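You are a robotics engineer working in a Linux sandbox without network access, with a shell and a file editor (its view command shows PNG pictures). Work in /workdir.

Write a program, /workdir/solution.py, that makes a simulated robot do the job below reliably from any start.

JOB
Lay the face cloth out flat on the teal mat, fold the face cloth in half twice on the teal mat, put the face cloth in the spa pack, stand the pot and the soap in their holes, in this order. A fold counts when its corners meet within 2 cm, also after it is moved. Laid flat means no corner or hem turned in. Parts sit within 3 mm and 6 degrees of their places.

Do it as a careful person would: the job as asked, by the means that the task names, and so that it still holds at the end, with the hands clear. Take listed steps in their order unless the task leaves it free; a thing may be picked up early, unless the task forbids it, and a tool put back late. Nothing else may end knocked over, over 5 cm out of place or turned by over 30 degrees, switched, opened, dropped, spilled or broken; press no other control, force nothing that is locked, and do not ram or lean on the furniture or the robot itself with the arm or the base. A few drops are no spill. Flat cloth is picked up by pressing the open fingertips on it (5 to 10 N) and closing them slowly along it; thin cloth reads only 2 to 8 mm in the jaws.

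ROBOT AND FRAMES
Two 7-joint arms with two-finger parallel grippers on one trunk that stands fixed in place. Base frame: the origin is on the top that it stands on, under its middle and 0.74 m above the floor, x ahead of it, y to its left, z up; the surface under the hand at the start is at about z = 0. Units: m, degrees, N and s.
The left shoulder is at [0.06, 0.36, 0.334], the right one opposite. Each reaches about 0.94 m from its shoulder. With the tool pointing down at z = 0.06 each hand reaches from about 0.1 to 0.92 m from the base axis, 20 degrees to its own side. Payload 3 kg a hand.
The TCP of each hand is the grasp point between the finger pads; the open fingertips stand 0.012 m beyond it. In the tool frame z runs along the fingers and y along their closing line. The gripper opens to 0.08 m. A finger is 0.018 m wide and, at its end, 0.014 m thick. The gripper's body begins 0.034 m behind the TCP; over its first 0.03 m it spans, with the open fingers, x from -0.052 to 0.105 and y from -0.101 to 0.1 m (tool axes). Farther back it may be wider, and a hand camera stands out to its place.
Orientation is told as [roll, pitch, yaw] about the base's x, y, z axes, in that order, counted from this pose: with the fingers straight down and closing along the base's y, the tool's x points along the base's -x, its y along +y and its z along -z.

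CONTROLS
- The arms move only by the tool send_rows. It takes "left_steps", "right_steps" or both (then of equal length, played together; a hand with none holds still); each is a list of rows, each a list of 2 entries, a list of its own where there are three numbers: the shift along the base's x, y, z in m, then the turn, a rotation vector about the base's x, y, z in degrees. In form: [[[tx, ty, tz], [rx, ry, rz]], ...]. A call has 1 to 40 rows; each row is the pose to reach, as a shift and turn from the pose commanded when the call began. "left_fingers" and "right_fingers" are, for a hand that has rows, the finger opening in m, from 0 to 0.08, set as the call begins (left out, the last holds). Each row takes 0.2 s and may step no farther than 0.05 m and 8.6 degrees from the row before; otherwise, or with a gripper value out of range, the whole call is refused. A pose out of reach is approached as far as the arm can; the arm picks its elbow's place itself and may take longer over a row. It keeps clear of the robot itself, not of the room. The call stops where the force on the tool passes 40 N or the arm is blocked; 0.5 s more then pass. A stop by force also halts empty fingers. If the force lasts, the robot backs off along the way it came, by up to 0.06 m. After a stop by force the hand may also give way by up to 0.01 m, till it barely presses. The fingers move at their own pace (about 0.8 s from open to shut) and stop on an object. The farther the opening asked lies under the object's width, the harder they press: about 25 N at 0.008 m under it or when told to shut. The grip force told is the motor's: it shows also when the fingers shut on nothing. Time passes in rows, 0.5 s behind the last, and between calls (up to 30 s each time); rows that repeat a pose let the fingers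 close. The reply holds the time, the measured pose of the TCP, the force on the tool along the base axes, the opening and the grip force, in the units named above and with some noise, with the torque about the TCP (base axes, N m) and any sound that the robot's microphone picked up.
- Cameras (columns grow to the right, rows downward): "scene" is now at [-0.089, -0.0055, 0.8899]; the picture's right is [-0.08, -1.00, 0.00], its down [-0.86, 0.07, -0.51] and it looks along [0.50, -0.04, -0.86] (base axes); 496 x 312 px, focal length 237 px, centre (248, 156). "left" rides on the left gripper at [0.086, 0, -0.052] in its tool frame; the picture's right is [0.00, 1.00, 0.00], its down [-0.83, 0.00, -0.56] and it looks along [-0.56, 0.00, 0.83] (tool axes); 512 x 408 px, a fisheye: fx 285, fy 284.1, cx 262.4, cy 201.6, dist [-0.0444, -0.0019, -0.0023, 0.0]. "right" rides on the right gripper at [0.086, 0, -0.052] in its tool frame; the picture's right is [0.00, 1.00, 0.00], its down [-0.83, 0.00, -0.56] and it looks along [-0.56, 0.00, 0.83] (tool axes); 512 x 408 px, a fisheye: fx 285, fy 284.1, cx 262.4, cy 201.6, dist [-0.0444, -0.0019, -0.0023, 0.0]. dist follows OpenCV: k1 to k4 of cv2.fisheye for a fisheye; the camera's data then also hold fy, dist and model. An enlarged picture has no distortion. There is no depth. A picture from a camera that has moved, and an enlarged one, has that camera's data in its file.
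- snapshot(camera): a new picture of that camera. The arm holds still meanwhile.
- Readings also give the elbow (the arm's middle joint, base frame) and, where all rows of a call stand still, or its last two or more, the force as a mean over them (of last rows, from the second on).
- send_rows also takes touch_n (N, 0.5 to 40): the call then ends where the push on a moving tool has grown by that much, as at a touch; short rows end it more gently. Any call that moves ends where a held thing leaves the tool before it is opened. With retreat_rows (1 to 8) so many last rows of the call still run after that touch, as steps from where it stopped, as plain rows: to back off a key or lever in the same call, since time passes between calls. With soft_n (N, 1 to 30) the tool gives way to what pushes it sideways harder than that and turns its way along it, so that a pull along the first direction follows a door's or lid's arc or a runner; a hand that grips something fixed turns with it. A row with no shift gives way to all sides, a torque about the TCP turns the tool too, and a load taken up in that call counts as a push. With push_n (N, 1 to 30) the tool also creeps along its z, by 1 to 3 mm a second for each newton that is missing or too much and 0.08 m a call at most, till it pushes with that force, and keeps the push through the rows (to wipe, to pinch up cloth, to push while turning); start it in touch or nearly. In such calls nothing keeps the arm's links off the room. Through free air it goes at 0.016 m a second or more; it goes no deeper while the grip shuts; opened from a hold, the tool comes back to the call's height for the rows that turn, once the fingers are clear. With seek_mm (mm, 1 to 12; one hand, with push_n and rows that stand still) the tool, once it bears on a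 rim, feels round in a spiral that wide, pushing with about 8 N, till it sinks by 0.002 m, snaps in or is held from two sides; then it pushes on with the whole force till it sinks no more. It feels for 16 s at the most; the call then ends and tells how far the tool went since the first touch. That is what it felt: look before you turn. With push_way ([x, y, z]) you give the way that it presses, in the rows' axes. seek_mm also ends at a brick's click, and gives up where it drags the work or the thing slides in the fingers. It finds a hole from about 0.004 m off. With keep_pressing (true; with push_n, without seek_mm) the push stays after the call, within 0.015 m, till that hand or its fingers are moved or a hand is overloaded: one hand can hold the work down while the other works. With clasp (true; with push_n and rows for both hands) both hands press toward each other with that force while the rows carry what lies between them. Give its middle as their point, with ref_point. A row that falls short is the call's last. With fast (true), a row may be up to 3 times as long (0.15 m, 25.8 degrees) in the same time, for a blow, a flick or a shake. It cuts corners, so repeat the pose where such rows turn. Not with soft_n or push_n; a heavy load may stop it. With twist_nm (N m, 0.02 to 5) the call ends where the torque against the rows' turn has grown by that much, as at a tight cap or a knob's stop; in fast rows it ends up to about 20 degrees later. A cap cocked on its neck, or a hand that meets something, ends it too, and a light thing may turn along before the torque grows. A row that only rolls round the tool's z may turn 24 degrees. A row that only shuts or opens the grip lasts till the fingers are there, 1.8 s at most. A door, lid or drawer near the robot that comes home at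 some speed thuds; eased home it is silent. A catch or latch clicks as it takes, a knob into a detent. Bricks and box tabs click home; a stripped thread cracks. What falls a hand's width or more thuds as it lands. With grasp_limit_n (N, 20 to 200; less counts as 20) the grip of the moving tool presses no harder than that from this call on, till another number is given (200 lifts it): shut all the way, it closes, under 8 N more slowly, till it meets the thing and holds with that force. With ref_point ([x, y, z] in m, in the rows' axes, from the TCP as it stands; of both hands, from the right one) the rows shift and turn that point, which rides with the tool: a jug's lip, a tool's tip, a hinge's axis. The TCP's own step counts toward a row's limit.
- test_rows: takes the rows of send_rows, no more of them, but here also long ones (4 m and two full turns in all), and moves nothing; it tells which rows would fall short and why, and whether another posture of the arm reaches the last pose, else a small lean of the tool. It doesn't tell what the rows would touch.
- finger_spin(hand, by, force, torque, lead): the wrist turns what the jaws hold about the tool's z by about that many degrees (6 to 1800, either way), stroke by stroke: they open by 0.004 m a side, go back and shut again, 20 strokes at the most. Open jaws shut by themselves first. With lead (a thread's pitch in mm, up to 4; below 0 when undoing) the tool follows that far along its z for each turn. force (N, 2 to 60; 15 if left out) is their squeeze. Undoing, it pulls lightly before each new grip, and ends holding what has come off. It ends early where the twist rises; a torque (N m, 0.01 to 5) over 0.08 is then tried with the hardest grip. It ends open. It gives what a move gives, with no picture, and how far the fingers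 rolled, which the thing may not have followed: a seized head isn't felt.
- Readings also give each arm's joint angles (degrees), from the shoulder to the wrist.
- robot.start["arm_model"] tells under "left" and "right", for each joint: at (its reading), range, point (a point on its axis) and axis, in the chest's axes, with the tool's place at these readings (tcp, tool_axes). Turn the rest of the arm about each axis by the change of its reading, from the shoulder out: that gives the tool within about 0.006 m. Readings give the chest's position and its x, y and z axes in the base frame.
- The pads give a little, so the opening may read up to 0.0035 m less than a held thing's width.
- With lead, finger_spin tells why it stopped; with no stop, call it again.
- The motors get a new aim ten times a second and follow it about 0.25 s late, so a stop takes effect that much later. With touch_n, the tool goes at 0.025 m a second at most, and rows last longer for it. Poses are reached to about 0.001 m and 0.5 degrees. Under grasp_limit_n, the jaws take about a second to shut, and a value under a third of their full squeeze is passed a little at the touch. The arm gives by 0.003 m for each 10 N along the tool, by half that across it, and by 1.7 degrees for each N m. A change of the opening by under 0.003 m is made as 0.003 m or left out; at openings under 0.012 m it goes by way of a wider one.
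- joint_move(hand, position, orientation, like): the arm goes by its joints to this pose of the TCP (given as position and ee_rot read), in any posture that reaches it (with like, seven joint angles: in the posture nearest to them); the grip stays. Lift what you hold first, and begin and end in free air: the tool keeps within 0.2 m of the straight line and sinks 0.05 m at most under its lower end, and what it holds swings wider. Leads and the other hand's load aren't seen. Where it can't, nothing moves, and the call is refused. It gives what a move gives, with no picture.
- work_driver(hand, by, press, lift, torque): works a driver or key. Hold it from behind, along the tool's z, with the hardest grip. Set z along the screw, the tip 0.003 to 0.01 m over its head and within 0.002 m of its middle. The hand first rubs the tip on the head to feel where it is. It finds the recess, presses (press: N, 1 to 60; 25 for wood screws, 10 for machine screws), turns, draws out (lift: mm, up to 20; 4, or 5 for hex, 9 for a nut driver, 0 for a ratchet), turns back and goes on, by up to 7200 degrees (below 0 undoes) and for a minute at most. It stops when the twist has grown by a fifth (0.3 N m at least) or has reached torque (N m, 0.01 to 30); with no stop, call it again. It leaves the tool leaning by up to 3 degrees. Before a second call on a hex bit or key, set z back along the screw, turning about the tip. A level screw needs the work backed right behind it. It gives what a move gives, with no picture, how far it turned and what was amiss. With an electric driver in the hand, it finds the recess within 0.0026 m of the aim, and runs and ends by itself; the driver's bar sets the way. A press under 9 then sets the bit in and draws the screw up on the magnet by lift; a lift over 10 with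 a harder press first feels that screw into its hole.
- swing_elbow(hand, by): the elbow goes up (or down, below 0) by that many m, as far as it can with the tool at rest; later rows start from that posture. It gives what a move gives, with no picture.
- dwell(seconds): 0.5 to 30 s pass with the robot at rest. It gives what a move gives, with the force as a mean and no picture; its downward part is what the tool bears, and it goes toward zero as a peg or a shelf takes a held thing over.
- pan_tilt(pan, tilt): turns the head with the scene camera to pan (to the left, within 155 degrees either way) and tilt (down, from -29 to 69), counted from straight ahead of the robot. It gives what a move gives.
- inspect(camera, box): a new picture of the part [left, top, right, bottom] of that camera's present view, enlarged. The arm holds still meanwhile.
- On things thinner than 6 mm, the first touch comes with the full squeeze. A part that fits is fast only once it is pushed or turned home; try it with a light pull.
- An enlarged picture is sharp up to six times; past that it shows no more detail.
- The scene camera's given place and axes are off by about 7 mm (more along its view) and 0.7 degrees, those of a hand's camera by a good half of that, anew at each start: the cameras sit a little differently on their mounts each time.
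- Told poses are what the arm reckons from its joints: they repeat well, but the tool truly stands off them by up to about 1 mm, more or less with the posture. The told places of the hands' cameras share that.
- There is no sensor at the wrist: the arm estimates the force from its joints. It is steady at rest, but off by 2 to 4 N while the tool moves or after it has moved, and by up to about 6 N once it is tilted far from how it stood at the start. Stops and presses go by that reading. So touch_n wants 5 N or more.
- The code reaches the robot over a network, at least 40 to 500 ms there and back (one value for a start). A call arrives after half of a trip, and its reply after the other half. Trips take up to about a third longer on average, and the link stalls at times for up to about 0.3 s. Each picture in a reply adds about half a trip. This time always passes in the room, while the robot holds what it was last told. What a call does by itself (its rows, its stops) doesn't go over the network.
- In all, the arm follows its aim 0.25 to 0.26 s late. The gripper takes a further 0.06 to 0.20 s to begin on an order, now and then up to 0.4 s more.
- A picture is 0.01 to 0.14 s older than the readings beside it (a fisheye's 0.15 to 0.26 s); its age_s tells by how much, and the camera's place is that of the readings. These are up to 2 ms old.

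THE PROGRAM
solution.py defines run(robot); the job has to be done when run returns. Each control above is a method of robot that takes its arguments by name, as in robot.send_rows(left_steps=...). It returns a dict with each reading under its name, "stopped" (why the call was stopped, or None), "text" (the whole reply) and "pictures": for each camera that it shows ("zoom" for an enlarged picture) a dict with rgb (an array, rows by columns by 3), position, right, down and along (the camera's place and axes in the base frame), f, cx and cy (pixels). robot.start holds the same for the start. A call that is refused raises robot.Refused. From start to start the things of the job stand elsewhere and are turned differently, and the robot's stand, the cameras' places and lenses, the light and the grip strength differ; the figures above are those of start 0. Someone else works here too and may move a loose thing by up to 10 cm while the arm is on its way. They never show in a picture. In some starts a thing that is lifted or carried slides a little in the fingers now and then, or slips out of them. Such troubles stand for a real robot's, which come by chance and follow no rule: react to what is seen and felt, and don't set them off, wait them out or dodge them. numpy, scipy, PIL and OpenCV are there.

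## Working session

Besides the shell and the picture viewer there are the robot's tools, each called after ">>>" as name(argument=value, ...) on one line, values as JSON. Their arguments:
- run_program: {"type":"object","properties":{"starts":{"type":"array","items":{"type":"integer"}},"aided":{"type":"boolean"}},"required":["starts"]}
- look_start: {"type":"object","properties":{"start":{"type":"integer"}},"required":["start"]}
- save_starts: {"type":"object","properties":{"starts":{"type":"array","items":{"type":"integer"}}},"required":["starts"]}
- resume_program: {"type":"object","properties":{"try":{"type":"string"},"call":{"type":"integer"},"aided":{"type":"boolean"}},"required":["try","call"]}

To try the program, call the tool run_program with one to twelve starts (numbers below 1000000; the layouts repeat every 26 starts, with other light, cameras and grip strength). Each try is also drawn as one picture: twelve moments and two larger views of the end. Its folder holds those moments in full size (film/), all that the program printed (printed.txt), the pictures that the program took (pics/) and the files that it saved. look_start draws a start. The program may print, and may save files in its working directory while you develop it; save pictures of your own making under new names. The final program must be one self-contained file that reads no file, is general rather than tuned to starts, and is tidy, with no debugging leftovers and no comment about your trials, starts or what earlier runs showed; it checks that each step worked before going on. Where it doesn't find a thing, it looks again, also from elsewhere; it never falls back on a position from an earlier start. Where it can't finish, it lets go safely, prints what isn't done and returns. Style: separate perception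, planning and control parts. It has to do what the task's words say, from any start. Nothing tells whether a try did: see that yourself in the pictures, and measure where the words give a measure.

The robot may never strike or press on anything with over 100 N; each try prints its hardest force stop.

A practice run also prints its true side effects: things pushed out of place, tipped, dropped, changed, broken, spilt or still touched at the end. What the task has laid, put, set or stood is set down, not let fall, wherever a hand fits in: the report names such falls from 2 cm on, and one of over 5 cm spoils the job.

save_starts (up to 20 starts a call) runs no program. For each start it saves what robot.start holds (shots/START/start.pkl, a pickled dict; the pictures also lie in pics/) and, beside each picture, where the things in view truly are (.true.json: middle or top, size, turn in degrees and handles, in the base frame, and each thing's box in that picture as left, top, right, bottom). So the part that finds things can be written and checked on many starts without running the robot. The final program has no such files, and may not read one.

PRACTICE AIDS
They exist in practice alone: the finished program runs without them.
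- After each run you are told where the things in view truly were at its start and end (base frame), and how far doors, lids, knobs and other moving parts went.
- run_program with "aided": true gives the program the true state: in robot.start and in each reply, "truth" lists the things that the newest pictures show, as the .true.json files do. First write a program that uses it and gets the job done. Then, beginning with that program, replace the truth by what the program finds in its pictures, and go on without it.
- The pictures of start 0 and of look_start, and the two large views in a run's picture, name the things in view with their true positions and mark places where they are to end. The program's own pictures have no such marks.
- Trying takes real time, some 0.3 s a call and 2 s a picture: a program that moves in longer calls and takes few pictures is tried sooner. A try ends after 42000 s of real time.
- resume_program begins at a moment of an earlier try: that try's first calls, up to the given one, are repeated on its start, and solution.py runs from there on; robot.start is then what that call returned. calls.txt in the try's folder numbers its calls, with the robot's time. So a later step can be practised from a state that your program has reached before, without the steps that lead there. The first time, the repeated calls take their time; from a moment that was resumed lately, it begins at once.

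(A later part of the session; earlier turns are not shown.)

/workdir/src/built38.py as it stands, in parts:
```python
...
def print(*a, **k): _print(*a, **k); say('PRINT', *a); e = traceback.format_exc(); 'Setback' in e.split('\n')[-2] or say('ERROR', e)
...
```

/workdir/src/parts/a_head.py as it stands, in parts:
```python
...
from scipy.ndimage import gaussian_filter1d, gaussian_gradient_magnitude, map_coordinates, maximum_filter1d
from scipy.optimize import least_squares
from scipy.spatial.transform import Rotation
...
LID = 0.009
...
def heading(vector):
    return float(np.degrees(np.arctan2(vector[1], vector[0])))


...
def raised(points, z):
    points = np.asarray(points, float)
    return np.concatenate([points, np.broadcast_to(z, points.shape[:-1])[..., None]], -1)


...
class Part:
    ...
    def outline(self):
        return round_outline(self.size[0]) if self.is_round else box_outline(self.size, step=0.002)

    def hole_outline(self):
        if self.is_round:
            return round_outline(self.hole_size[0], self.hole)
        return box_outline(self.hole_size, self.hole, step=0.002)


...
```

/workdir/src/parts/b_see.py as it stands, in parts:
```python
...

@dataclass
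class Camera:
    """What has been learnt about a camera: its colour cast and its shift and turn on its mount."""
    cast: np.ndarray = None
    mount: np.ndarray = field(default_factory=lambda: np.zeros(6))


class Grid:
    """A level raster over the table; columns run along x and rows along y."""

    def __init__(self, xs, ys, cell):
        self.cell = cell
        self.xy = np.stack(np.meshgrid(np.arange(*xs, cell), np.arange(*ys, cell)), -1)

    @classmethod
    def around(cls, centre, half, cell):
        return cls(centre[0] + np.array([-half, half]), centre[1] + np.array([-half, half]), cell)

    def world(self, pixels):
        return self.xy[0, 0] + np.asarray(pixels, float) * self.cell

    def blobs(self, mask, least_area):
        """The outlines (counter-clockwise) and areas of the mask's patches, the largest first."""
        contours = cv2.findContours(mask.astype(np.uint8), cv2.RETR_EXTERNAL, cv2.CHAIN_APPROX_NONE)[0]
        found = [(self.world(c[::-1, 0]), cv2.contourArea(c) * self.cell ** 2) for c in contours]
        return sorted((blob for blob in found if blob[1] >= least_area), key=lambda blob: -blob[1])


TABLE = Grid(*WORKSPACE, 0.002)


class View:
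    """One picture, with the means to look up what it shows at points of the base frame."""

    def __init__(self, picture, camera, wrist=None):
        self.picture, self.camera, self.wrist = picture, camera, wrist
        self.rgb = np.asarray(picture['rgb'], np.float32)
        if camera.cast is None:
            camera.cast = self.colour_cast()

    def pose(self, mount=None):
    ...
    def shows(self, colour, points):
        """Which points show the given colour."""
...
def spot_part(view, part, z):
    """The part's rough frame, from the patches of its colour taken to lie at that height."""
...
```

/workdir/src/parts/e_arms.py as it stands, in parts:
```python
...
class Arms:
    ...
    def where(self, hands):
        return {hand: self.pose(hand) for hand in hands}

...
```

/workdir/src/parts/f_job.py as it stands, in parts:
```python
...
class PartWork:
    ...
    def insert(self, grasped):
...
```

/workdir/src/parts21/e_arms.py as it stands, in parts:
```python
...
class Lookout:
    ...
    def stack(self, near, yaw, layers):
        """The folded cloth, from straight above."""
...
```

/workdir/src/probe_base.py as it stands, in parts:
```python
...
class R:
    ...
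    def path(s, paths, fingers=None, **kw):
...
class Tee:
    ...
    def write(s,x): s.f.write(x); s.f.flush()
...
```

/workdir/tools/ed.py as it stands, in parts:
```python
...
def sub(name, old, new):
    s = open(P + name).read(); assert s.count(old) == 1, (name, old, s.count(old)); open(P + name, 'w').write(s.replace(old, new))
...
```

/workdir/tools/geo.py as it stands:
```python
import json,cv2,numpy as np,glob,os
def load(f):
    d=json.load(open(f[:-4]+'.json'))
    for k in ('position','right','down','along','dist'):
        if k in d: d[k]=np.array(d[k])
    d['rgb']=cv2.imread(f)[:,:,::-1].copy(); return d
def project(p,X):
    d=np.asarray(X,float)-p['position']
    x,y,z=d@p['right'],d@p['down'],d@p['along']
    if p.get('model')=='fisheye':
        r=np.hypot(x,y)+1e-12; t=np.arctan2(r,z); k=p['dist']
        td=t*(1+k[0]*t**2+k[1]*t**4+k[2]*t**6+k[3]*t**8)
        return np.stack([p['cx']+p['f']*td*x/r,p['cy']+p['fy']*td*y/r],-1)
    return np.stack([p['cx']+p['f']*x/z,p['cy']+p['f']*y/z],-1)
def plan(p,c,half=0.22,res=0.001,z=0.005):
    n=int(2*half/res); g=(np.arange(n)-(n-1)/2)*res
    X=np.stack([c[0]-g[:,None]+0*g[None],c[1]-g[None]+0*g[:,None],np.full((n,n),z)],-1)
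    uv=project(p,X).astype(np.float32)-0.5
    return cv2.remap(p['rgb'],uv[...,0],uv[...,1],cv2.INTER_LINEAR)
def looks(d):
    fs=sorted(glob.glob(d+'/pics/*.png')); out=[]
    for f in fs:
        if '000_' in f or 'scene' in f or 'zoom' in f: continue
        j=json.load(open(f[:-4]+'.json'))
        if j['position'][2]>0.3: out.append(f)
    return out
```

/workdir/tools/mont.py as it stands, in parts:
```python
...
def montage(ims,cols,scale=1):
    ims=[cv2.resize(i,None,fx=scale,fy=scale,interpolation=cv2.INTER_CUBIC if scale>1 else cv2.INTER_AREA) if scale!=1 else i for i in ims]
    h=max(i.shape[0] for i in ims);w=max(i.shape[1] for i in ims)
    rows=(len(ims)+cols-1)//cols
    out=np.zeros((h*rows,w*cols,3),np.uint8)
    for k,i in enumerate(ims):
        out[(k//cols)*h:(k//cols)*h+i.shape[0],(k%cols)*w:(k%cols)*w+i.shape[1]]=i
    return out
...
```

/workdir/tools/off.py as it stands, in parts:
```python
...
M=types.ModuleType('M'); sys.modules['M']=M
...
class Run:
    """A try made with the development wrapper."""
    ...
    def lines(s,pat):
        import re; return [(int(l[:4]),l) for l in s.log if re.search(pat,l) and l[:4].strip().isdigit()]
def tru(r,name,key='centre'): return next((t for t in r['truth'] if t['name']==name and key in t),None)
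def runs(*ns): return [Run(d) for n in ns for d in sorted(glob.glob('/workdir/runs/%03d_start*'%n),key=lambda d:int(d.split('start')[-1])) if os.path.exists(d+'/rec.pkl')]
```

```bash
cd /workdir && for d in runs/045_start*; do echo $d $(grep "END real" $d/log.txt) $(stat -c %y $d/log.txt | cut -c12-19) $(ls $d/pics | wc -l); done; echo; cut -c1-250 runs/045_start218/log.txt | grep -vE "gather|carried|pinch" | head -90
```

```text
runs/045_start218 437 825.5 END real 2676 s 04:21:40 134
runs/045_start238 615 1036.4 END real 2595 s 04:20:47 310
runs/045_start244 253 422.2 END real 977 s 03:53:22 138
runs/045_start287 279 436.2 END real 974 s 03:53:43 158
runs/045_start298 473 916.8 END real 2519 s 04:19:28 224
runs/045_start313 513 834.9 END real 2458 s 04:18:26 234
runs/045_start316 449 835.2 END real 2493 s 04:18:32 206
runs/045_start318 398 639.9 END real 1710 s 04:05:33 232
runs/045_start338 500 1025.8 END real 2158 s 04:13:02 266
runs/045_start341 452 822.7 END real 2396 s 04:17:26 220
runs/045_start345 382 757.0 END real 1526 s 04:03:00 214
runs/045_start348 430 839.9 END real 2387 s 04:16:46 206

   0    0.0 >> survey
  13   12.6 mat [499.8, -9.8] 0.1 z0.0 {'name': 'teal mat', 'top': [0.5, -0.01, 0.0], 'size': [0.39, 0.39], 'yaw': 90.0}
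  18   24.9 pack [563.5, 340.6] 86.1 z0.0 TRUE [562, 343] 86.0 tilt 0 foot 0.0
  18   24.9 >> lay_from_tray
  23   32.2 tray [338.4, -284.2] 54.0 z0.0 True TRUE [337, -284] 54.0 tilt 0 foot 0.0
  31   54.5 tray [314.4, -327.6] 54.0 z0.0 True TRUE [313, -327] 54.0 tilt 0 foot 0.0
  52   94.1 stretched 252
  59  104.8 cloth area 0.787 corners [([642, -128], 92), ([612, 73], 157), ([590, 145], 90), ([535, 145], 150), ([356, 141], 77), ([381, -161], 82)]  TRUE open 0.85 top 40 sides [246, 298, 230, 283] mid [488, -3]
  59  104.8 >> lay_again
  72  126.6 cloth area 0.973 corners [([647, -152], 97), ([650, 110], 114), ([642, 145], 55), ([346, 142], 82), ([347, -157], 78)]  TRUE open 1.00 top 8 sides [300, 301, 299, 299] mid [497, -6]
  72  126.6 >> lay_again
  81  147.4 stretched 262
  88  157.5 cloth area 0.808 corners [([652, -142], 94), ([666, 7], 101), ([663, 45], 33), ([609, 48], 62), ([579, 44], 132), ([541, 22], 7), ([557, 51], 3), ([537, 101], 171), ([548, 136], 78), ([528, 155], 120), ([364, 171], 74), ([353, -130], 85)]
  88  157.5 >> lay_again
 103  186.0 cloth area 0.967 corners [([648, -140], 88), ([623, 159], 55), ([329, 144], 79), ([347, -151], 78)]  TRUE open 1.00 top 7 sides [295, 296, 300, 300] mid [489, 3]
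 103  186.0 >> lay_again
 112  206.2 stretched 275
 113  207.8 SETBACK the fingers lost their hold
 115  211.9 >> drape
 122  225.0 cloth area 0.579 corners [([626, -109], 85), ([730, 41], 84), ([443, 109], 117), ([337, -24], 83)]  TRUE open 0.62 top 35 c0-c3 [138, 23, -2] c1-c2 [107, 148, -4]
 122  225.0 >> draw_out
 128  238.3 >> drape
 135  251.6 cloth area 0.504 corners [([479, -117], 127), ([677, -7], 104), ([605, 101], 119), ([573, 115], 123), ([328, -14], 82)]  TRUE open 0.55 top 36 c0-c3 [6, 23, 13] c1-c2 [-182, 12, 28]
 135  251.6 >> lay_again
 148  285.6 stretched 245
 155  294.5 cloth area 0.640 corners [([590, -97], 94), ([576, -5], 95), ([544, 15], 104), ([505, 32], 33), ([507, 2], -29), ([485, 39], 73), ([500, 75], 1), ([506, 99], -91), ([523, 126], 152), ([540, 159], 97), ([532, 194], 86), ([342, 143], 111), 
 155  294.5 >> lay_again
 164  314.4    TXT send_rows stopped in row 3 (left hand): the held thing left the tool; the commanded pose is now the measured one
 164  314.4 SETBACK stopped in row 3 (left hand): the held thing left the tool; the commanded pose is now the measured one
 166  318.8 >> drape
 173  332.1 cloth area 0.313 corners [([721, -20], 96), ([649, 70], 122), ([593, 66], 129), ([346, -32], 28)]  TRUE open 0.37 top 37 c0-c3 [42, 14, -13] c1-c2 [222, -14, -2]
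 173  332.1 >> draw_out
 179  344.6 >> drape
 186  357.5 cloth area 0.446 corners [([560, -96], 93), ([611, -39], 138), ([693, 37], 92), ([486, 77], 120), ([343, 57], 78), ([338, -20], 107)]  TRUE open 0.49 top 37 c0-c3 [-166, 85, 6] c1-c2 [-198, 46, 0]
 186  357.5 >> lay_again
 193  373.4 stretched 204
 200  384.0 cloth area 0.597 corners [([585, -128], 85), ([490, 155], 81), ([368, 129], 107), ([327, 85], 92), ([352, -86], 155), ([364, -139], 113)]  TRUE open 0.64 top 38 c0-c3 [4, 142, 12] c1-c2 [-93, 283, -6]
 200  384.0 >> lay_again
 213  404.2 cloth area 0.369 corners [([656, -145], 85), ([653, -31], 11), ([588, -58], 154), ([575, -60], -23), ([555, -52], 72), ([523, -54], 112), ([495, -59], 0), ([521, -38], 3), ([490, -23], 128), ([444, 8], -35), ([458, -25], 9), ([418, 0], 10
 213  404.2 >> draw_out
 219  417.4 >> drape
 226  431.5 cloth area 0.354 corners [([548, -72], 133), ([615, -52], 99), ([661, 26], 79), ([577, 84], 99), ([348, -30], 48)]  TRUE open 0.40 top 47 c0-c3 [130, 50, 0] c1-c2 [255, -9, -11]
 226  431.5 >> lay_again
 234  449.1 stretched 240
 241  458.7 cloth area 0.394 corners [([337, -149], 76), ([460, -5], 59), ([473, 21], 65), ([516, 80], 112), ([513, 128], 103), ([378, 173], 93), ([322, 72], 125)]  TRUE open 0.44 top 42 c0-c3 [4, 40, 0] c1-c2 [144, 231, 14]
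 241  458.7 >> lay_again
 255  484.4 stretched 233
 262  493.1 cloth area 0.754 corners [([647, -163], 91), ([673, -130], 99), ([625, 116], 114), ([336, 97], 71), ([374, -117], 105), ([449, -131], 138)]  TRUE open 0.80 top 25 sides [255, 301, 279, 195] mid [520, -21]
 262  493.1 >> lay_again
 263  493.1    TXT test_rows left hand would fall short: row 8 (row 8: the arm would meet the other arm; short by 0.048 m and 20.0 degrees; another posture of the arm reaches the last pose)
 277  521.3 stretched 259
 284  530.2 cloth area 0.718 corners [([644, -147], 115), ([654, 141], 105), ([615, 150], 136), ([415, 114], 84), ([437, -185], 76)]  TRUE open 0.76 top 22 sides [124, 299, 195, 290] mid [505, -12]
 284  530.2 >> lay_again
 299  558.0 cloth area 0.961 corners [([640, -152], 86), ([648, 150], 90), ([593, 149], 85), ([579, 133], 133), ([581, 149], 20), ([349, 146], 85), ([341, -148], 77)]  TRUE open 1.00 top 10 sides [297, 296, 298, 300] mid [494, -1]
 299  558.0 >> lay_again
 314  586.3 cloth area 0.971 corners [([663, -162], 83), ([660, 137], 89), ([582, 121], -20), ([361, 131], 83), ([363, -170], 75)]  TRUE open 1.00 top 9 sides [298, 302, 300, 297] mid [513, -16]
 314  586.3 >> lay_again
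 327  611.0 cloth area 0.974 corners [([644, -140], 89), ([635, 159], 88), ([335, 140], 85), ([345, -153], 81)] flat TRUE open 1.00 top 9 sides [299, 296, 300, 300] mid [491, 1]
 327  611.0 RES flat TRUE open 1.00 top 9 sides [299, 296, 300, 300] mid [491, 1]
 327  611.0 CLASS 2103 side -1 way -1 layers [3, 0, 1, 2] warp [19, 8]
 327  611.0 >> fold_once
 335  630.5 >> fold_twice
 339  634.0 cloth area 0.153 corners [([573, -146], 81), ([573, -82], 88), ([531, -27], 15), ([490, -86], 17), ([462, -43], 119), ([428, 51], 1), ([424, -161], 74)]  TRUE open 0.52 top 17 c0-c3 [-6, -8, 7] c1-c2 [-6, -7, 6]
 339  634.0 RES fold1 size [209, 151] area 0.150 at [496.7, -53.9] 182.4 z0.0 w [0, 0] TRUE open 0.52 top 17 c0-c3 [-6, -8, 7] c1-c2 [-6, -7, 6]
 339  634.0 STR final                  2103 top 17 side -1 bottom [64, 52] moving [-6, 7] still [-6, 8]
 339  634.0 SETBACK the corners do not meet after the first fold
 343  637.0 cloth area 0.492 corners [([578, -147], 93), ([574, 149], 92), ([424, 144], 87), ([424, -161], 76)]  TRUE open 0.52 top 17 c0-c3 [-6, -8, 7] c1-c2 [-6, -7, 6]
 343  637.0 >> lay_again
 358  665.3 cloth area 0.852 corners [([629, -152], 94), ([641, 33], 78), ([629, 46], 39), ([626, 74], 27), ([600, 79], 72), ([558, 56], -156), ([542, 62], 42), ([535, 78], 33), ([521, 102], 15), ([550, 87], -14), ([553, 132], 88), ([341, 149], 82), 
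 358  665.3 >> lay_again
 373  693.9 stretched 291
 380  703.5 cloth area 0.537 corners [([672, -131], 74), ([660, 20], 121), ([644, 137], 7), ([621, 94], 112), ([595, 71], 65), ([549, 31], 29), ([567, 5], 38), ([495, 51], -2), ([482, 42], 31), ([503, 93], -8), ([525, 117], 52), ([649, 154], 82), ([4
 380  703.5 >> lay_again
 389  723.7 stretched 250
 396  734.1 cloth area 0.959 corners [([624, -149], 85), ([633, 150], 95), ([329, 144], 78), ([330, -147], 83)]  TRUE open 1.00 top 8 sides [293, 293, 302, 301] mid [480, -1]
 396  734.1 >> lay_again
 415  771.3 cloth area 0.890 corners [([653, -154], 87), ([653, 93], 125), ([659, 112], 30), ([360, 123], 79), ([380, -178], 76)]  TRUE open 0.94 top 23 sides [243, 302, 300, 294] mid [508, -19]
 415  771.3 >> lay_again
 424  789.8 PRINT Not done: lay out, fold and stow the cloth (out of time) Not done: stand the pot in its hole Not done: stand the soap in its hole
 424  789.8 ERROR Traceback (most recent call last):
  File "solution.py", line 1788, in work_through
    step()
    ~~~~^^
  File "solution.py", line 1625, in carry_out
    outline, corners = self.flatten(trouble and self.lookout.cloth(self.site)[0])
                       ~~~~~~~~~~~~^^^^^^^^^^^^^^^^^^^^^^^^^^^^^^^^^^^^^^^^^^^^^^
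  File "solution.py", line 1848, in g
    r = f(self, *a, **k)
  File "solution.py", line 1544, in flatten
    outline = self.lookout.cloth(self.site)[0]
```

```bash
cd /workdir && cat tools/off.py tools/over.py tools/mont.py; ls runs/045_start218/pics | head -20; ls keep
```

```text
"""Offline helpers: load the program's parts and saved pictures."""
import sys,glob,json,os,types,numpy as np,cv2
sys.path.insert(0,'/workdir/tools')
from geo import load
from mont import montage
from scipy.spatial.transform import Rotation as Rot
M=types.ModuleType('M'); sys.modules['M']=M
exec(compile(''.join(open(f).read() for f in sorted(glob.glob('/workdir/src/parts/[a-y]_*.py'))),'main','exec'),M.__dict__)
CAM=np.array([[0,1,0],[-0.829,0,-0.559],[-0.559,0,0.829]]); DOWN=np.diag([-1.,1,-1])
def view(f,cams):
    p=load(f); kind=f[:-4].split('_')[-1]
    if kind in('scene','zoom'): return M.View(p,cams['scene'])
    T=np.array([p['right'],p['down'],p['along']]).T@CAM
    return M.View(p,cams[kind],Rot.from_matrix(T@DOWN))
def cams(): return {k:M.Camera() for k in('scene','left','right')}
def truth(s,n,k='centre'):
    return next((t for t in json.load(open(f'/workdir/shots/{s%26}/pics/000_scene.true.json'))['things'] if t['name']==n and k in t),None)
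def plan(v,c,half,res,z):
    n=int(2*half/res); g=(np.arange(n)-(n-1)/2)*res
    X=np.stack([c[0]-g[:,None]+0*g[None],c[1]-g[None]+0*g[:,None],np.full((n,n),z)],-1)
    uv=v.project(X).astype(np.float32)-0.5
    im=cv2.remap(np.asarray(v.picture['rgb'],np.uint8),uv[...,0],uv[...,1],cv2.INTER_CUBIC)[:,:,::-1].copy()
    return im,(lambda p:(int(round((c[1]-p[1])/res+(n-1)/2)),int(round((c[0]-p[0])/res+(n-1)/2))))
import pickle
class Run:
    """A try made with the development wrapper."""
    def __init__(s,d):
        s.d=d if d.startswith('/') else '/workdir/runs/'+d; s.start=int(s.d.split('start')[-1]); R=pickle.load(open(s.d+'/rec.pkl','rb')); s.rec=R['rec']; s.notes=R.get('notes')
        s.cams={k:M.Camera(c,m) for k,(c,m) in R['cams'].items()}; s.log=open(s.d+'/log.txt').read().split('\n')
        fs=sorted((f for f in glob.glob(s.d+'/pics/*.png') if not os.path.basename(f).startswith('000_')),key=lambda f:int(os.path.basename(f).split('_')[0]))
        if 'VAR 0' in s.log[0]: fs=fs[-len(s.rec):]
        for r,f in zip(s.rec,fs):
            assert f[:-4].split('_')[-1]==('zoom' if r['control']=='inspect' else r['camera']),(f,r['n'],r['camera'])
            r['file']=f
    def file(s,r): return r['file']
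    def view(s,r): return M.View(load(s.file(r)),s.cams[r['camera']],None if r['pose'] is None else M.orientation(r['pose']))
    def at(s,n): return next(r for r in s.rec if r['n']==n)
    def lines(s,pat):
        import re; return [(int(l[:4]),l) for l in s.log if re.search(pat,l) and l[:4].strip().isdigit()]
def tru(r,name,key='centre'): return next((t for t in r['truth'] if t['name']==name and key in t),None)
def runs(*ns): return [Run(d) for n in ns for d in sorted(glob.glob('/workdir/runs/%03d_start*'%n),key=lambda d:int(d.split('start')[-1])) if os.path.exists(d+'/rec.pkl')]
import sys; sys.path.insert(0,'/workdir/tools')
from off import *
np.set_printoptions(precision=3,suppress=True,linewidth=200)
R=pickle.load(open('/workdir/runs/038_start218/rec.pkl','rb')); C={k:M.Camera(c,m) for k,(c,m) in R['cams'].items()}; D='/workdir/keep/over218/'
vs={}
for f in('114_left','115_right','120_right','126_left','132_right','136_right','140_left'): vs[f]=view(D+f+'.png',C)
vs['121_zoom']=M.View(load(D+'121_zoom.png'),C['right'],vs['120_right'].wrist); vs['127_zoom']=M.View(load(D+'127_zoom.png'),C['left'],vs['126_left'].wrist)
if __name__=='__main__':
    P=M.raised(M.TABLE.xy.reshape(-1,2),0.004); d=np.abs(P[:,:2]-(0.503,-0.01)).max(1); ims=[]
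    for f,v in vs.items():
        S=v.sees(P); g=lambda im,m:np.percentile(v.sample(im,P[m&S]),[0.5,5,50,95,99.5]) if (m&S).sum()>20 else None
        clip=v.sample(v.rgb[...,0],P)>245
        print(f,'cloth G',g(v.rgb[...,1],d<.135),'R',g(v.rgb[...,0],d<.135),'red',g(v.red,d<.135),'blue',g(v.blue,d<.135))
        print('     clipped else red',g(v.red,(d>.22)&clip),'blue',g(v.blue,(d>.22)&clip))
        o=M.find_cloth([v],0.005,M.Grid.around(np.array([.5,-.01]),0.26,0.001)); print('     ',o and (round(o.area/.09,3),M.flat_corners(o)))
        ims.append(cv2.resize(v.mask('pink',M.TABLE,0.004).astype(np.uint8)*255,None,fx=.7,fy=.7)[...,None].repeat(3,2))
    o=M.find_cloth([vs['114_left'],vs['115_right']],0.005,M.Grid.around(np.array([.5,-.01]),0.26,0.001)); print(o and (o.area/.09,M.flat_corners(o)))
    cv2.imwrite('/workdir/view/m.png',np.hstack(ims))
import sys,cv2,numpy as np
def montage(ims,cols,scale=1):
    ims=[cv2.resize(i,None,fx=scale,fy=scale,interpolation=cv2.INTER_CUBIC if scale>1 else cv2.INTER_AREA) if scale!=1 else i for i in ims]
    h=max(i.shape[0] for i in ims);w=max(i.shape[1] for i in ims)
    rows=(len(ims)+cols-1)//cols
    out=np.zeros((h*rows,w*cols,3),np.uint8)
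    for k,i in enumerate(ims):
        out[(k//cols)*h:(k//cols)*h+i.shape[0],(k%cols)*w:(k%cols)*w+i.shape[1]]=i
    return out
if __name__=='__main__':
    out,cols,scale=sys.argv[1],int(sys.argv[2]),float(sys.argv[3])
    ims=[]
    for f in sys.argv[4:]:
        im=cv2.imread(f)
        cv2.putText(im,'/'.join(f.split('/')[-3::2])[-30:],(3,12),0,0.4,(0,255,255),1)
        ims.append(im)
    cv2.imwrite(out,montage(ims,cols,scale))
000_left.json
000_left.png
000_right.json
000_right.png
000_scene.json
000_scene.png
001_scene.json
001_scene.png
004_left.json
004_left.png
005_right.json
005_right.png
009_left.json
009_left.png
010_right.json
010_right.png
014_left.json
014_left.png
015_right.json
015_right.png
over218
```

```bash
cd /workdir && cat > tools/show.py <<'EOF'
import sys; sys.path.insert(0,'/workdir/tools')
from off import *
R=Run(sys.argv[1]); ims=[]
for n in map(int,sys.argv[2:]):
    r=min((r for r in R.rec if r['n']<=n),key=lambda r:n-r['n']); im=cv2.imread(r['file']); im=cv2.resize(im,(512,408)); cv2.putText(im,'%d %s'%(r['n'],r['camera']),(3,14),0,0.5,(0,255,255),1); ims.append(im)
cv2.imwrite('/workdir/view/m.png',montage(ims,min(3,len(ims))))
EOF
mkdir -p view; python3 tools/show.py 045_start218 338 339 342 343 298 299
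```

```text
(no output)
```

View /workdir/view/m.png

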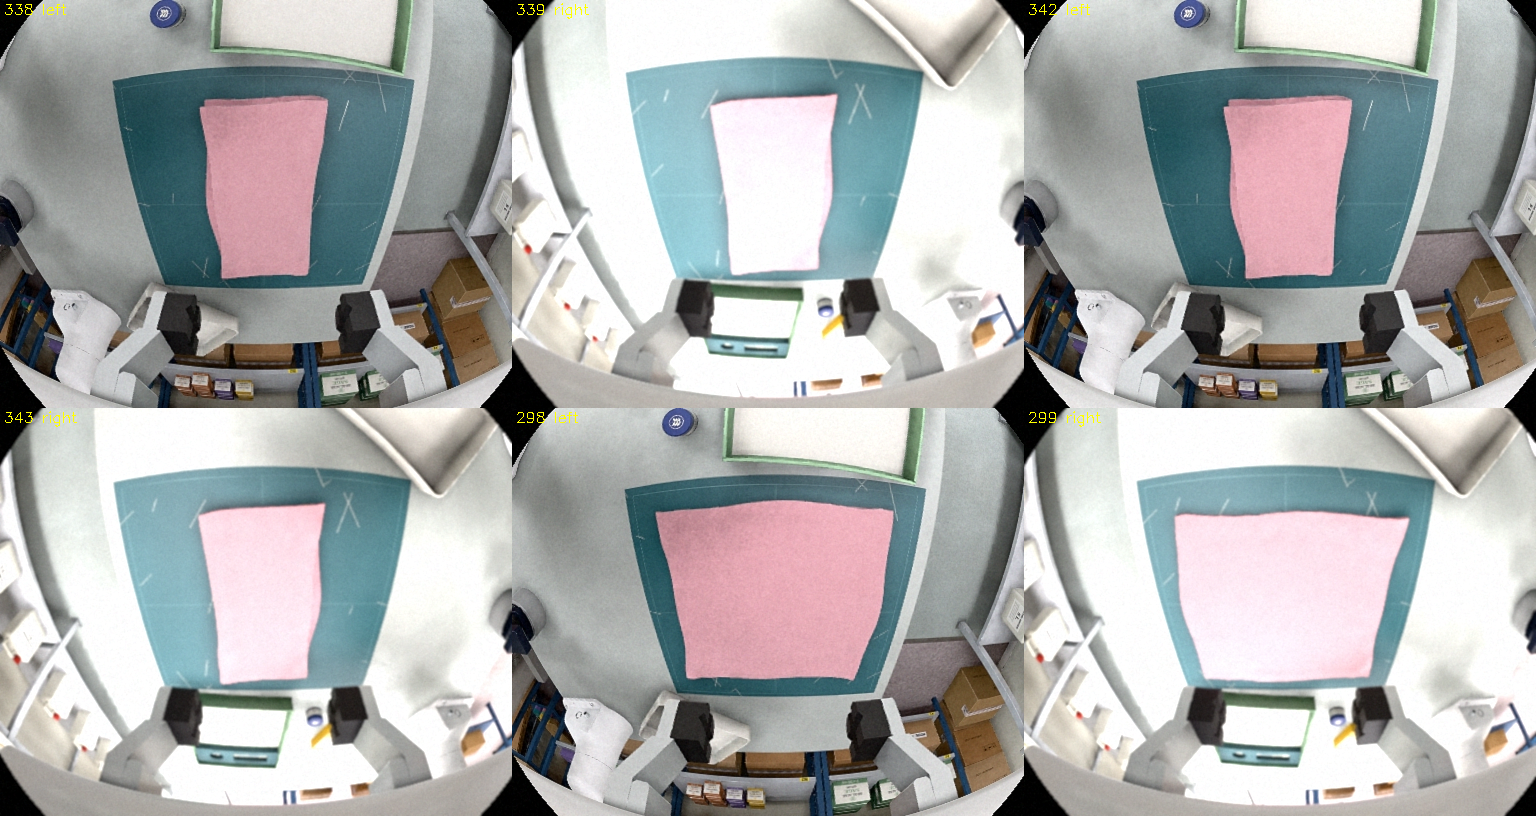

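```bash
cd /workdir && for s in 338 238 287; do echo == $s; grep -A200 "RES ACCEPTED" runs/045_start$s/log.txt | grep -vE " pack | hole | tray " | cut -c1-190; done; python3 tools/show.py 045_start345 217 234 237 240 244 247
```

```text
== 338
 311  679.6 RES ACCEPTED TRUE [579, 244] 85.0 tilt 0 foot 0.0
 311  679.6 SETBACK the pot does not sit in its hole
 321  696.3 soap [375.3, 303.0] 14.1 z1.1 TRUE [375, 302] 14.0 tilt 0 foot 0.0
 328  707.2 pot [403.1, 187.1] -45.0 z1.9 TRUE [403, 186] 102.0 tilt 0 foot 0.0
 332  713.5 >> pick
 338  723.0 SETBACK the pot has moved
 347  739.2 soap [374.8, 302.9] 14.2 z-0.7 TRUE [375, 302] 14.0 tilt 0 foot 0.0
 356  753.1 pot [410.4, 118.3] 0.0 z2.1 TRUE [410, 117] 101.0 tilt 0 foot 0.0
 360  758.4 >> pick
 367  772.5 felt False 27.1 torque [-0.15, -0.32, 0.29]
 370  776.5 held [-0.6  0.5] tcp [409.7, 118.3, 26.8, -125.0] TRUE [410, 118] 101.0 tilt 0 foot 0.0
 370  776.5 >> insert
 371  783.3 carried l w33.7 g17
 373  784.9 held [-0.9  0.8] tcp [639.7, 342.6, 74.0, -94.5] TRUE [640, 342] 136.0 tilt 0 foot 0.047
 375  789.5 felt True 34.9 torque [-0.23, -0.06, 0.13]
 377  792.7 >> is_seated
 382  802.0 felt True 52.2 torque [0.01, -0.24, 0.1]
 383  804.2 RES seated pot True TRUE [640, 342] 136.0 tilt 0 foot 0.008 [-0.4 -0.6]
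 383  804.2 SETBACK the soap does not sit in its hole
 392  818.7 soap [374.8, 302.8] 14.3 z-0.1 TRUE [375, 302] 14.0 tilt 0 foot 0.0
 396  823.2 >> pick
 403  836.2 felt False 27.0 torque [-0.15, -0.06, 0.07]
 406  840.2 held [1.5 1. ] tcp [375.5, 302.3, 27.1, -76.0] TRUE [376, 302] 14.0 tilt 0 foot 0.0
 406  840.2 >> insert
 407  843.1    TXT send_rows stopped in row 4 (left hand): the held thing left the tool; the commanded pose is now the measured one
 407  843.1 SETBACK stopped in row 4 (left hand): the held thing left the tool; the commanded pose is now the measured one
 407  843.1 >> set_on_mat
 408  846.8 SETBACK the fingers lost their hold
 424  873.2 soap [375.1, 301.6] 15.4 z2.9 TRUE [375, 300] 16.0 tilt 0 foot 0.0
 428  878.4 >> pick
 435  891.9 felt False 27.1 torque [-0.26, -0.26, 0.2]
 438  895.9 held [1.2 0.9] tcp [376.0, 299.3, 27.1, -74.5] TRUE [376, 300] 16.0 tilt 0 foot 0.0
 438  895.9 >> insert
 439  899.4    TXT send_rows stopped in row 8 (left hand): the held thing left the tool; the commanded pose is now the measured one
 439  899.4 SETBACK stopped in row 8 (left hand): the held thing left the tool; the commanded pose is now the measured one
 439  899.4 >> set_on_mat
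 440  903.3 SETBACK the fingers lost their hold
 456  930.7 soap [395.8, 325.7] 43.8 z3.2 TRUE [396, 325] 44.0 tilt 0 foot 0.0
 460  935.9 >> pick
 467  948.8 felt False 27.7 torque [-0.23, -0.2, 0.26]
 470  952.7 held [-0.5  1.4] tcp [396.1, 325.9, 27.5, -46.0] TRUE [397, 326] 44.0 tilt 0 foot 0.0
 470  952.7 >> insert
 471  957.0 carried l w32.7 g19
 473  958.5 held [2.9 1.7] tcp [552.8, 350.3, 73.3, -4.9] TRUE [553, 350] 85.0 tilt 1 foot 0.046
 475  962.7 felt True 49.2 torque [-0.27, -0.19, 0.17]
 476  966.2    TXT send_rows the left tool went since the first touch: [0.0015, 0.0003, -0.0052]
 476  966.2    TXT send_rows stopped in row 3 (left hand): it sank and bears again, or is held from two sides; the commanded pose is now the measured one
 477  967.6 felt True 41.8 torque [-0.36, -0.18, 0.05]
 478  970.3 rubbed
 479  971.7 felt True 38.0 torque [-0.28, -0.16, 0.17]
 481  975.2 >> is_seated
 486  984.4 felt True 47.5 torque [-0.2, -0.05, 0.04]
 487  986.5 RES seated soap True TRUE [551, 351] 86.0 tilt 0 foot 0.008 [-0.1  0.1]
 487  986.5 >> restore_tray
 500 1025.8 END real 2158 s
== 238
 464  816.5 RES ACCEPTED TRUE [576, 343] 89.0 tilt 0 foot 0.0
 464  816.5 PRINT Not done: the cloth is in the pack, but its corners are not seen to meet within 2 cm
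 464  816.5 ERROR NoneType: None

 464  816.5 SETBACK the pot does not sit in its hole
 474  828.2 soap [377.9, 374.7] -87.2 z1.8 TRUE [379, 374] -87.0 tilt 0 foot 0.0
 481  835.4 pot [409.7, 260.2] -45.0 z2.4 TRUE [410, 259] 104.0 tilt 0 foot 0.0
 485  840.3 >> pick
 492  849.2 felt False 27.4 torque [-0.03, 0.25, 0.2]
 495  852.8 held [-1.5  1.3] tcp [411.4, 259.8, 27.3, -91.2] TRUE [411, 259] 103.0 tilt 0 foot 0.0
 495  852.8 >> insert
 496  858.2 carried l w33.3 g20
 498  859.4 held [-1.   1.6] tcp [632.4, 445.3, 73.5, -91.2] TRUE [632, 444] 100.0 tilt 0 foot 0.046
 500  862.7 felt True 35.7 torque [-0.07, -0.09, 0.32]
 502  865.2 >> is_seated
 507  871.7 felt True 52.5 torque [0.17, 0.25, 0.06]
 508  872.8 RES seated pot True TRUE [630, 444] 101.0 tilt 0 foot 0.008 [-1.4 -0.6]
 508  872.8 SETBACK the soap does not sit in its hole
 517  884.0 soap [377.9, 374.8] -87.2 z2.1 TRUE [379, 374] -87.0 tilt 0 foot 0.0
 521  887.1 >> pick
 528  896.1 felt False 27.4 torque [-0.05, 0.03, 0.11]
 531  899.5 held [-0.6  1.9] tcp [377.7, 376.0, 27.4, 2.4] TRUE [378, 377] -88.0 tilt 0 foot 0.0
 531  899.5 >> insert
 532  900.9    TXT send_rows stopped in row 1 (left hand): the force on the tool passed its limit at 40 N (the readings are from after the stop); the commanded pose is now the measured one
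 532  900.9 SETBACK stopped in row 1 (left hand): the force on the tool passed its limit at 40 N (the readings are from after the stop); the commanded pose is now the measured one
 532  900.9 >> set_on_mat
 533  904.5 carried l w32.5 g21
 545  921.5 soap [420.4, 71.0] 51.6 z3.8 TRUE [421, 70] -129.0 tilt 0 foot 0.0
 549  926.2 >> pick
 556  937.0 felt False 27.4 torque [0.04, 0.37, 0.18]
 559  940.4 held [-0.   1.9] tcp [420.8, 70.8, 27.4, -38.4] TRUE [422, 71] -128.0 tilt 0 foot 0.0
 559  940.4 >> insert
 560  942.1    TXT send_rows stopped in row 4 (left hand): the held thing left the tool; the commanded pose is now the measured one
 560  942.1 SETBACK stopped in row 4 (left hand): the held thing left the tool; the commanded pose is now the measured one
 560  942.1 >> set_on_mat
 561  943.5 SETBACK the fingers lost their hold
 573  961.7 soap [420.0, 71.1] 52.2 z4.1 TRUE [421, 70] -128.0 tilt 0 foot 0.0
 577  965.9 >> pick
 584  975.2 felt False 26.7 torque [0.05, 0.12, 0.13]
 587  978.6 held [0.5 2. ] tcp [420.2, 71.3, 26.8, -37.6] TRUE [421, 71] -127.0 tilt 0 foot 0.0
 587  978.6 >> insert
 588  983.5 carried l w32.5 g17
 590  984.6 held [-1.4  2.4] tcp [543.1, 447.3, 73.1, -0.9] TRUE [544, 448] -91.0 tilt 0 foot 0.046
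 592  987.5 felt True 48.4 torque [0.01, -0.11, 0.06]
 593  992.6    TXT send_rows the left tool went since the first touch: [0.0012, -0.0011, -0.0136]
 593  992.6    TXT send_rows stopped in row 3 (left hand): it sank and bears again, or is held from two sides; the commanded pose is now the measured one
 594  993.7 felt True 34.7 torque [0.08, -0.04, 0.08]
 596  996.1 >> is_seated
 601 1002.9 felt True 47.6 torque [0.09, 0.19, 0.22]
 602 1003.9 RES seated soap True TRUE [545, 448] -91.0 tilt 0 foot 0.008 [-0.9 -2.2]
 602 1003.9 >> restore_tray
 615 1036.4 END real 2595 s
== 287
 159  282.8 RES ACCEPTED TRUE [567, 345] 90.0 tilt 0 foot 0.0
 159  282.8 SETBACK the pot does not sit in its hole
 169  293.4 soap [387.3, 363.6] -63.5 z3.3 TRUE [387, 362] 117.0 tilt 0 foot 0.0
 176  299.9 pot [375.2, 288.3] 0.0 z2.1 TRUE [375, 287] 88.0 tilt 0 foot 0.0
 180  304.0 >> pick
 187  312.5 felt False 28.0 torque [0.07, -0.06, -0.09]
 190  315.3 held [-0.6  0.7] tcp [375.5, 287.3, 28.0, -90.2] TRUE [376, 287] 88.0 tilt 0 foot 0.0
 190  315.3 >> insert
 191  319.8    TXT send_rows stopped in row 19 (left hand): the held thing left the tool; the commanded pose is now the measured one
 191  319.8 SETBACK stopped in row 19 (left hand): the held thing left the tool; the commanded pose is now the measured one
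 200  330.5 soap [387.1, 363.8] -63.4 z4.8 TRUE [387, 362] 117.0 tilt 0 foot 0.0
 213  345.9 pot [550.4, 532.9] 0.0 z2.1 TRUE [550, 532] 75.0 tilt 0 foot 0.0
 217  350.9 >> pick
 224  362.5 felt False 27.3 torque [0.02, -0.1, -0.02]
 227  365.3 held [-0.1  0.4] tcp [549.3, 532.4, 27.3, 90.1] TRUE [550, 532] 75.0 tilt 0 foot 0.0
 227  365.3 >> insert
 228  373.5 carried l w33.5 g22
 230  374.6 held [-0.8  0.9] tcp [619.6, 449.3, 73.3, -90.2] TRUE [620, 448] -105.0 tilt 0 foot 0.046
 232  377.9 felt True 35.1 torque [0.33, -0.1, -0.04]
 234  380.4 >> is_seated
 239  387.1 felt True 52.5 torque [0.17, -0.11, 0.07]
 240  388.1 RES seated pot True TRUE [620, 447] -105.0 tilt 0 foot 0.008 [-1.3 -1.4]
 240  388.1 SETBACK the soap does not sit in its hole
 249  398.8 soap [387.4, 363.6] -63.2 z4.8 TRUE [387, 362] 117.0 tilt 0 foot 0.0
 253  401.8 >> pick
 260  409.6 felt False 27.7 torque [-0.08, 0.01, 0.03]
 263  412.4 held [-0.8  0.4] tcp [387.7, 363.1, 27.7, 26.6] TRUE [387, 362] 117.0 tilt 0 foot 0.0
 263  412.4 >> insert
 264  415.6 carried l w32.5 g22
 266  416.8 held [-1.5  0.8] tcp [531.6, 449.0, 73.0, -0.1] TRUE [532, 448] 90.0 tilt 0 foot 0.045
 268  419.4 felt True 49.6 torque [0.2, 0.01, -0.14]
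 269  422.9    TXT send_rows the left tool went since the first touch: [-0.0012, -0.0006, -0.0136]
 269  422.9    TXT send_rows stopped in row 3 (left hand): it sank and bears again, or is held from two sides; the commanded pose is now the measured one
 270  424.1 felt True 35.6 torque [0.33, 0.21, -0.02]
 272  426.5 >> is_seated
 277  432.9 felt True 47.4 torque [0.2, -0.11, -0.12]
 278  433.9 RES seated soap True TRUE [532, 448] 90.0 tilt 0 foot 0.008 [-0.3 -0. ]
 278  433.9 >> restore_tray
 279  436.2 END real 974 s
```

View /workdir/view/m.png

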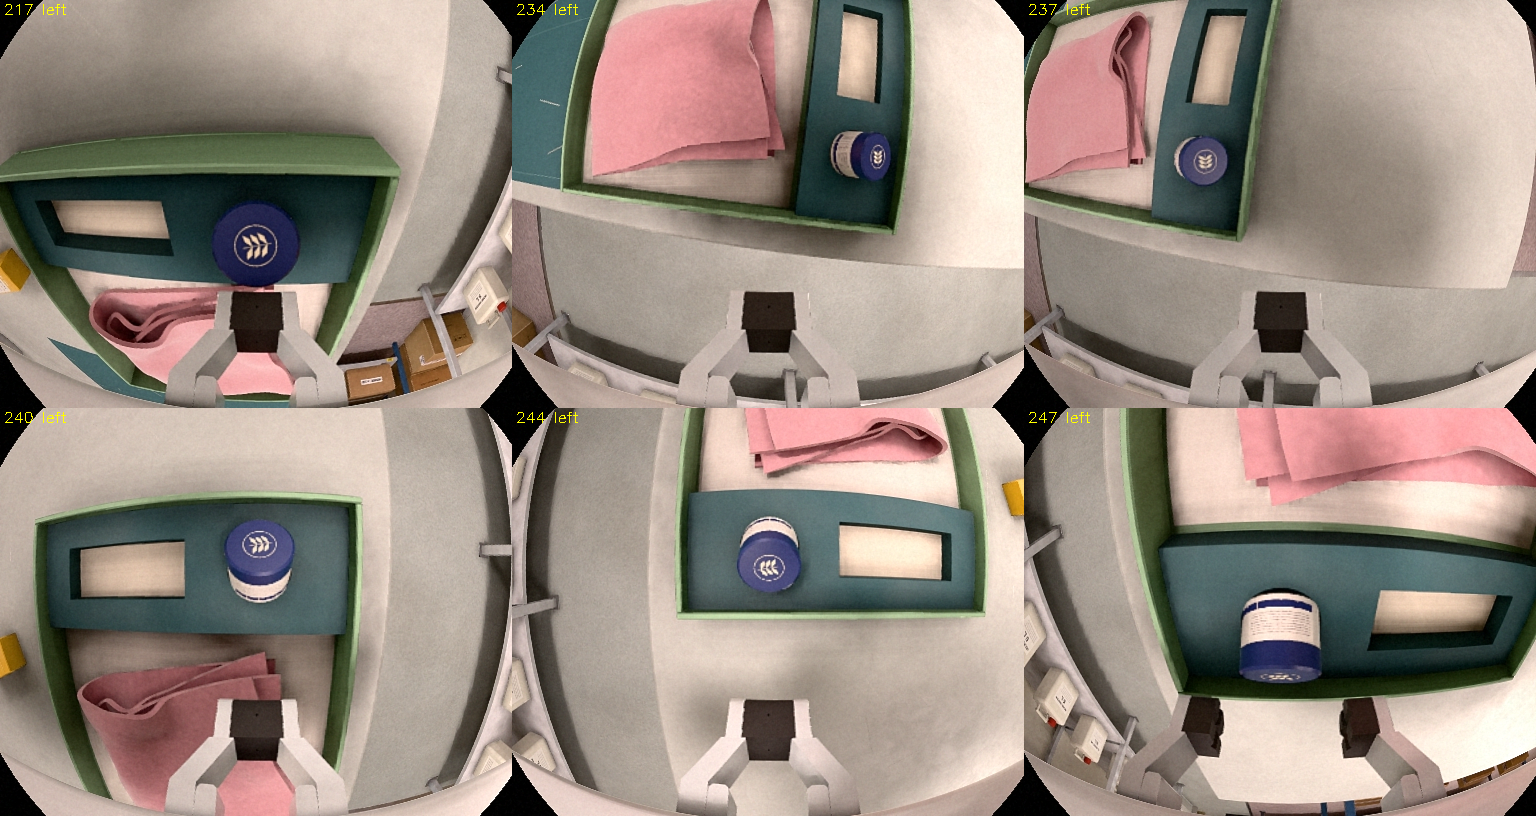

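```bash
cd /workdir && cp -r src/parts src/parts45 && cat > /tmp/e2.py <<'EOF'
from ed import *
sub('a_head.py', "from scipy.optimize import least_squares", "from scipy.optimize import differential_evolution, least_squares")
sub('a_head.py', """    def hole_outline(self):
""", """    def surface(self, step=0.004):
        \"\"\"Evenly spread points all over the part, told from its middle, and their normals.\"\"\"
        ring, outward = (each[::2] for each in self.outline())
        face = Grid.around(np.zeros(2), 12.5 * step, step).xy.reshape(-1, 2)
        face = face[(face @ outward.T < (ring * outward).sum(1)).all(1)]
        levels = np.linspace(step - self.height, self.height - step, round(self.height / step)) / 2
        points = [raised(ring, z) for z in levels] + [raised(face, sign * self.height / 2) for sign in (1, -1)]
        normals = [raised(outward, 0)] * len(levels) + [raised(0 * face, sign) for sign in (1, -1)]
        return np.vstack(points), np.vstack(normals)

    def hole_outline(self):
""")
s = open(P + 'b_see.py').read()
s += '''

@dataclass
class Lie:
    """How a part lies, upright or not: its middle and its axes (as rows)."""
    middle: np.ndarray
    axes: np.ndarray

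    @property
    def centre(self):
        return self.middle[:2]

    @property
    def tilt(self):
        return float(np.degrees(np.arccos(self.axes[2, 2])))


def fit_lie(views, part, guess):
    """The lie that best accounts for the patches of the part's colour. Of the pot, only the lid is all of it."""
    points, normals = part.surface()
    is_plain = ~np.bool_(part.is_round) | (points[:, 2] > part.height / 2 - LID)
    gain, cost = np.where(is_plain, 1, 0.55), np.where(is_plain, 0.4, 0.05)

    def axes_of(angles):
        return Rotation.from_euler('ZXY', angles, degrees=True).inv().as_matrix()

    def misfit(states):
        axes = axes_of(states[3:].T)
        places, facings, total = points @ axes + states[:3].T[:, None], normals @ axes, 0
        for view in views:
            rays = view.place - places
            areas = np.maximum((rays * facings).sum(-1), 0) / np.linalg.norm(rays, axis=-1) ** 3
            total += (areas * (cost - gain * view.shows(part.colour, places))).sum(-1)
        return total

    middle, spread = np.array([*guess.centre, 0.035, guess.yaw, 0, 0]), np.array([0.025, 0.025, 0.024, 30, 90, 100])
    state = differential_evolution(misfit, np.stack([middle - spread, middle + spread], 1), popsize=12, maxiter=70,
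                                   tol=0.002, seed=0, polish=False, vectorized=True, updating='deferred').x
    return Lie(state[:3], axes_of(state[3:]))
'''
open(P + 'b_see.py', 'w').write(s)
EOF
PYTHONPATH=tools python3 /tmp/e2.py && cat > tools/lies.py <<'EOF'
import sys,time; sys.path.insert(0,'/workdir/tools')
from off import *
np.set_printoptions(precision=1,suppress=True,linewidth=200)
FULL={'pot':'night cream pot','soap':'boxed soap'}
for R in runs(*map(int,sys.argv[1:])):
    for n,l in R.lines(r'^ *\d+ +[\d.]+ (pot|soap) \['):
        part=M.POT if ' pot [' in l else M.SOAP
        rs=[r for r in R.rec if r['n']<=n][-2:]; vs=[R.view(r) for r in rs]; t=tru(rs[-1],FULL[part.name]) or tru(rs[0],FULL[part.name])
        t0=time.time(); L=M.fit_lie(vs,part,M.spot_part(vs[0],part,part.height))
        print(R.start,n,part.name,'err',(L.middle-t['centre'])*1000,'tilt %.0f true %s'%(L.tilt,t['tilt']),'lean %.0f'%M.heading(L.axes[2]),'%.1fs'%(time.time()-t0),flush=True)
EOF
python3 -c "import scipy;print(scipy.__version__)"; timeout 550 python3 tools/lies.py 45
```

```text
1.16.1
238 474 soap err [-24.8  -1.3  -1.8] tilt 90 true 0 lean 93 1.2s
238 481 pot err [-1.6 -1.4  6.7] tilt 27 true 0 lean 66 0.6s
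238 517 soap err [-2.  -0.  -2.2] tilt 28 true 0 lean 65 1.1s
238 545 soap err [-19.5  18.4  -1.2] tilt 90 true 0 lean 50 1.1s
238 573 soap err [-23.7  14.7  -2.2] tilt 90 true 0 lean 53 1.1s
244 168 soap err [ -9.6 -17.3   3.7] tilt 90 true 0 lean 158 1.1s
244 175 pot err [2.3 3.3 5.9] tilt 19 true 0 lean -143 0.6s
244 211 soap err [-10.2 -24.5  -2.9] tilt 83 true 0 lean -110 1.1s
287 169 soap err [26.3 16.  -2.3] tilt 88 true 0 lean -63 1.1s
287 176 pot err [-1.6  0.4 11.1] tilt 86 true 0 lean 24 0.6s
287 200 soap err [27.6 13.4 -1.3] tilt 87 true 0 lean -63 1.1s
287 213 pot err [ 2.4  1.7 13.2] tilt 98 true 0 lean -171 0.6s
287 249 soap err [27.  13.3 -1.9] tilt 89 true 0 lean -64 1.1s
298 390 soap err [20.  -8.1 -2.9] tilt 87 true 0 lean 69 1.1s
298 397 pot err [ 0.9 -1.  12.5] tilt 86 true 0 lean 143 0.6s
298 433 soap err [ 22.9 -11.   -2.9] tilt 90 true 0 lean -106 1.1s
313 440 soap err [22.9 11.  -3. ] tilt 90 true 0 lean -64 1.2s
313 447 pot err [-2.8 -1.1 13. ] tilt 86 true 0 lean 14 0.6s
313 483 soap err [25.2 12.2 -1.5] tilt 89 true 0 lean -65 1.1s
318 327 soap err [ 21.7 -15.6  -1.8] tilt 90 true 0 lean -126 1.2s
318 334 pot err [2.1 4.2 9.3] tilt 21 true 0 lean -150 0.6s
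318 370 soap err [ 20.8 -14.5  -2.5] tilt 88 true 0 lean -124 1.2s
338 321 soap err [  7.5 -25.1  -2.1] tilt 86 true 0 lean -119 1.1s
338 328 pot err [ 2.6  0.1 12.2] tilt 100 true 0 lean 158 0.6s
338 347 soap err [  7.2 -27.1  -2.4] tilt 88 true 0 lean -146 1.1s
338 356 pot err [2.8 2.1 9. ] tilt 93 true 0 lean -164 0.6s
338 392 soap err [  7.1 -26.2  -1.3] tilt 74 true 0 lean -81 1.1s
338 424 soap err [  5.7 -24.   -2.5] tilt 87 true 0 lean -119 1.1s
338 456 soap err [ 19.5 -15.9  -2. ] tilt 89 true 0 lean -134 1.1s
341 369 soap err [ 0.5  1.1 -2.7] tilt 20 true 0 lean 116 1.1s
341 376 pot err [-2.7 -0.6 10.1] tilt 87 true 0 lean 24 0.6s
341 412 soap err [27.7 12.2 -2.5] tilt 90 true 0 lean -66 1.1s
345 193 soap err [23.5  9.4 -2.9] tilt 90 true 0 lean -68 1.1s
345 200 pot err [ 2.  -1.4  4.5] tilt 21 true 0 lean 135 0.6s
345 227 soap err [26.1  9.4 -2.2] tilt 90 true 0 lean -75 1.1s
345 237 pot err [-0.7  0.1  6.3] tilt 52 true 32 lean 87 0.6s
345 256 soap err [25.1  9.9 -2.6] tilt 90 true 0 lean -73 1.1s
345 262 pot err [2.2 1.6 3.2] tilt 37 true 32 lean 120 0.6s
345 281 soap err [24.3  9.6 -0.9] tilt 88 true 0 lean -68 1.1s
345 287 pot err [-1.1  5.   6.5] tilt 90 true 32 lean 17 0.6s
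345 306 soap err [26.  13.2 -2.9] tilt 88 true 0 lean -67 1.1s
345 312 pot err [-0.6  0.6  2.2] tilt 31 true 32 lean 93 0.6s
345 353 soap err [ 0.6  1.  -1.1] tilt 22 true 0 lean 116 1.1s
345 359 pot err [-4.2  9.4  7.8] tilt 90 true 31 lean -42 0.6s
```

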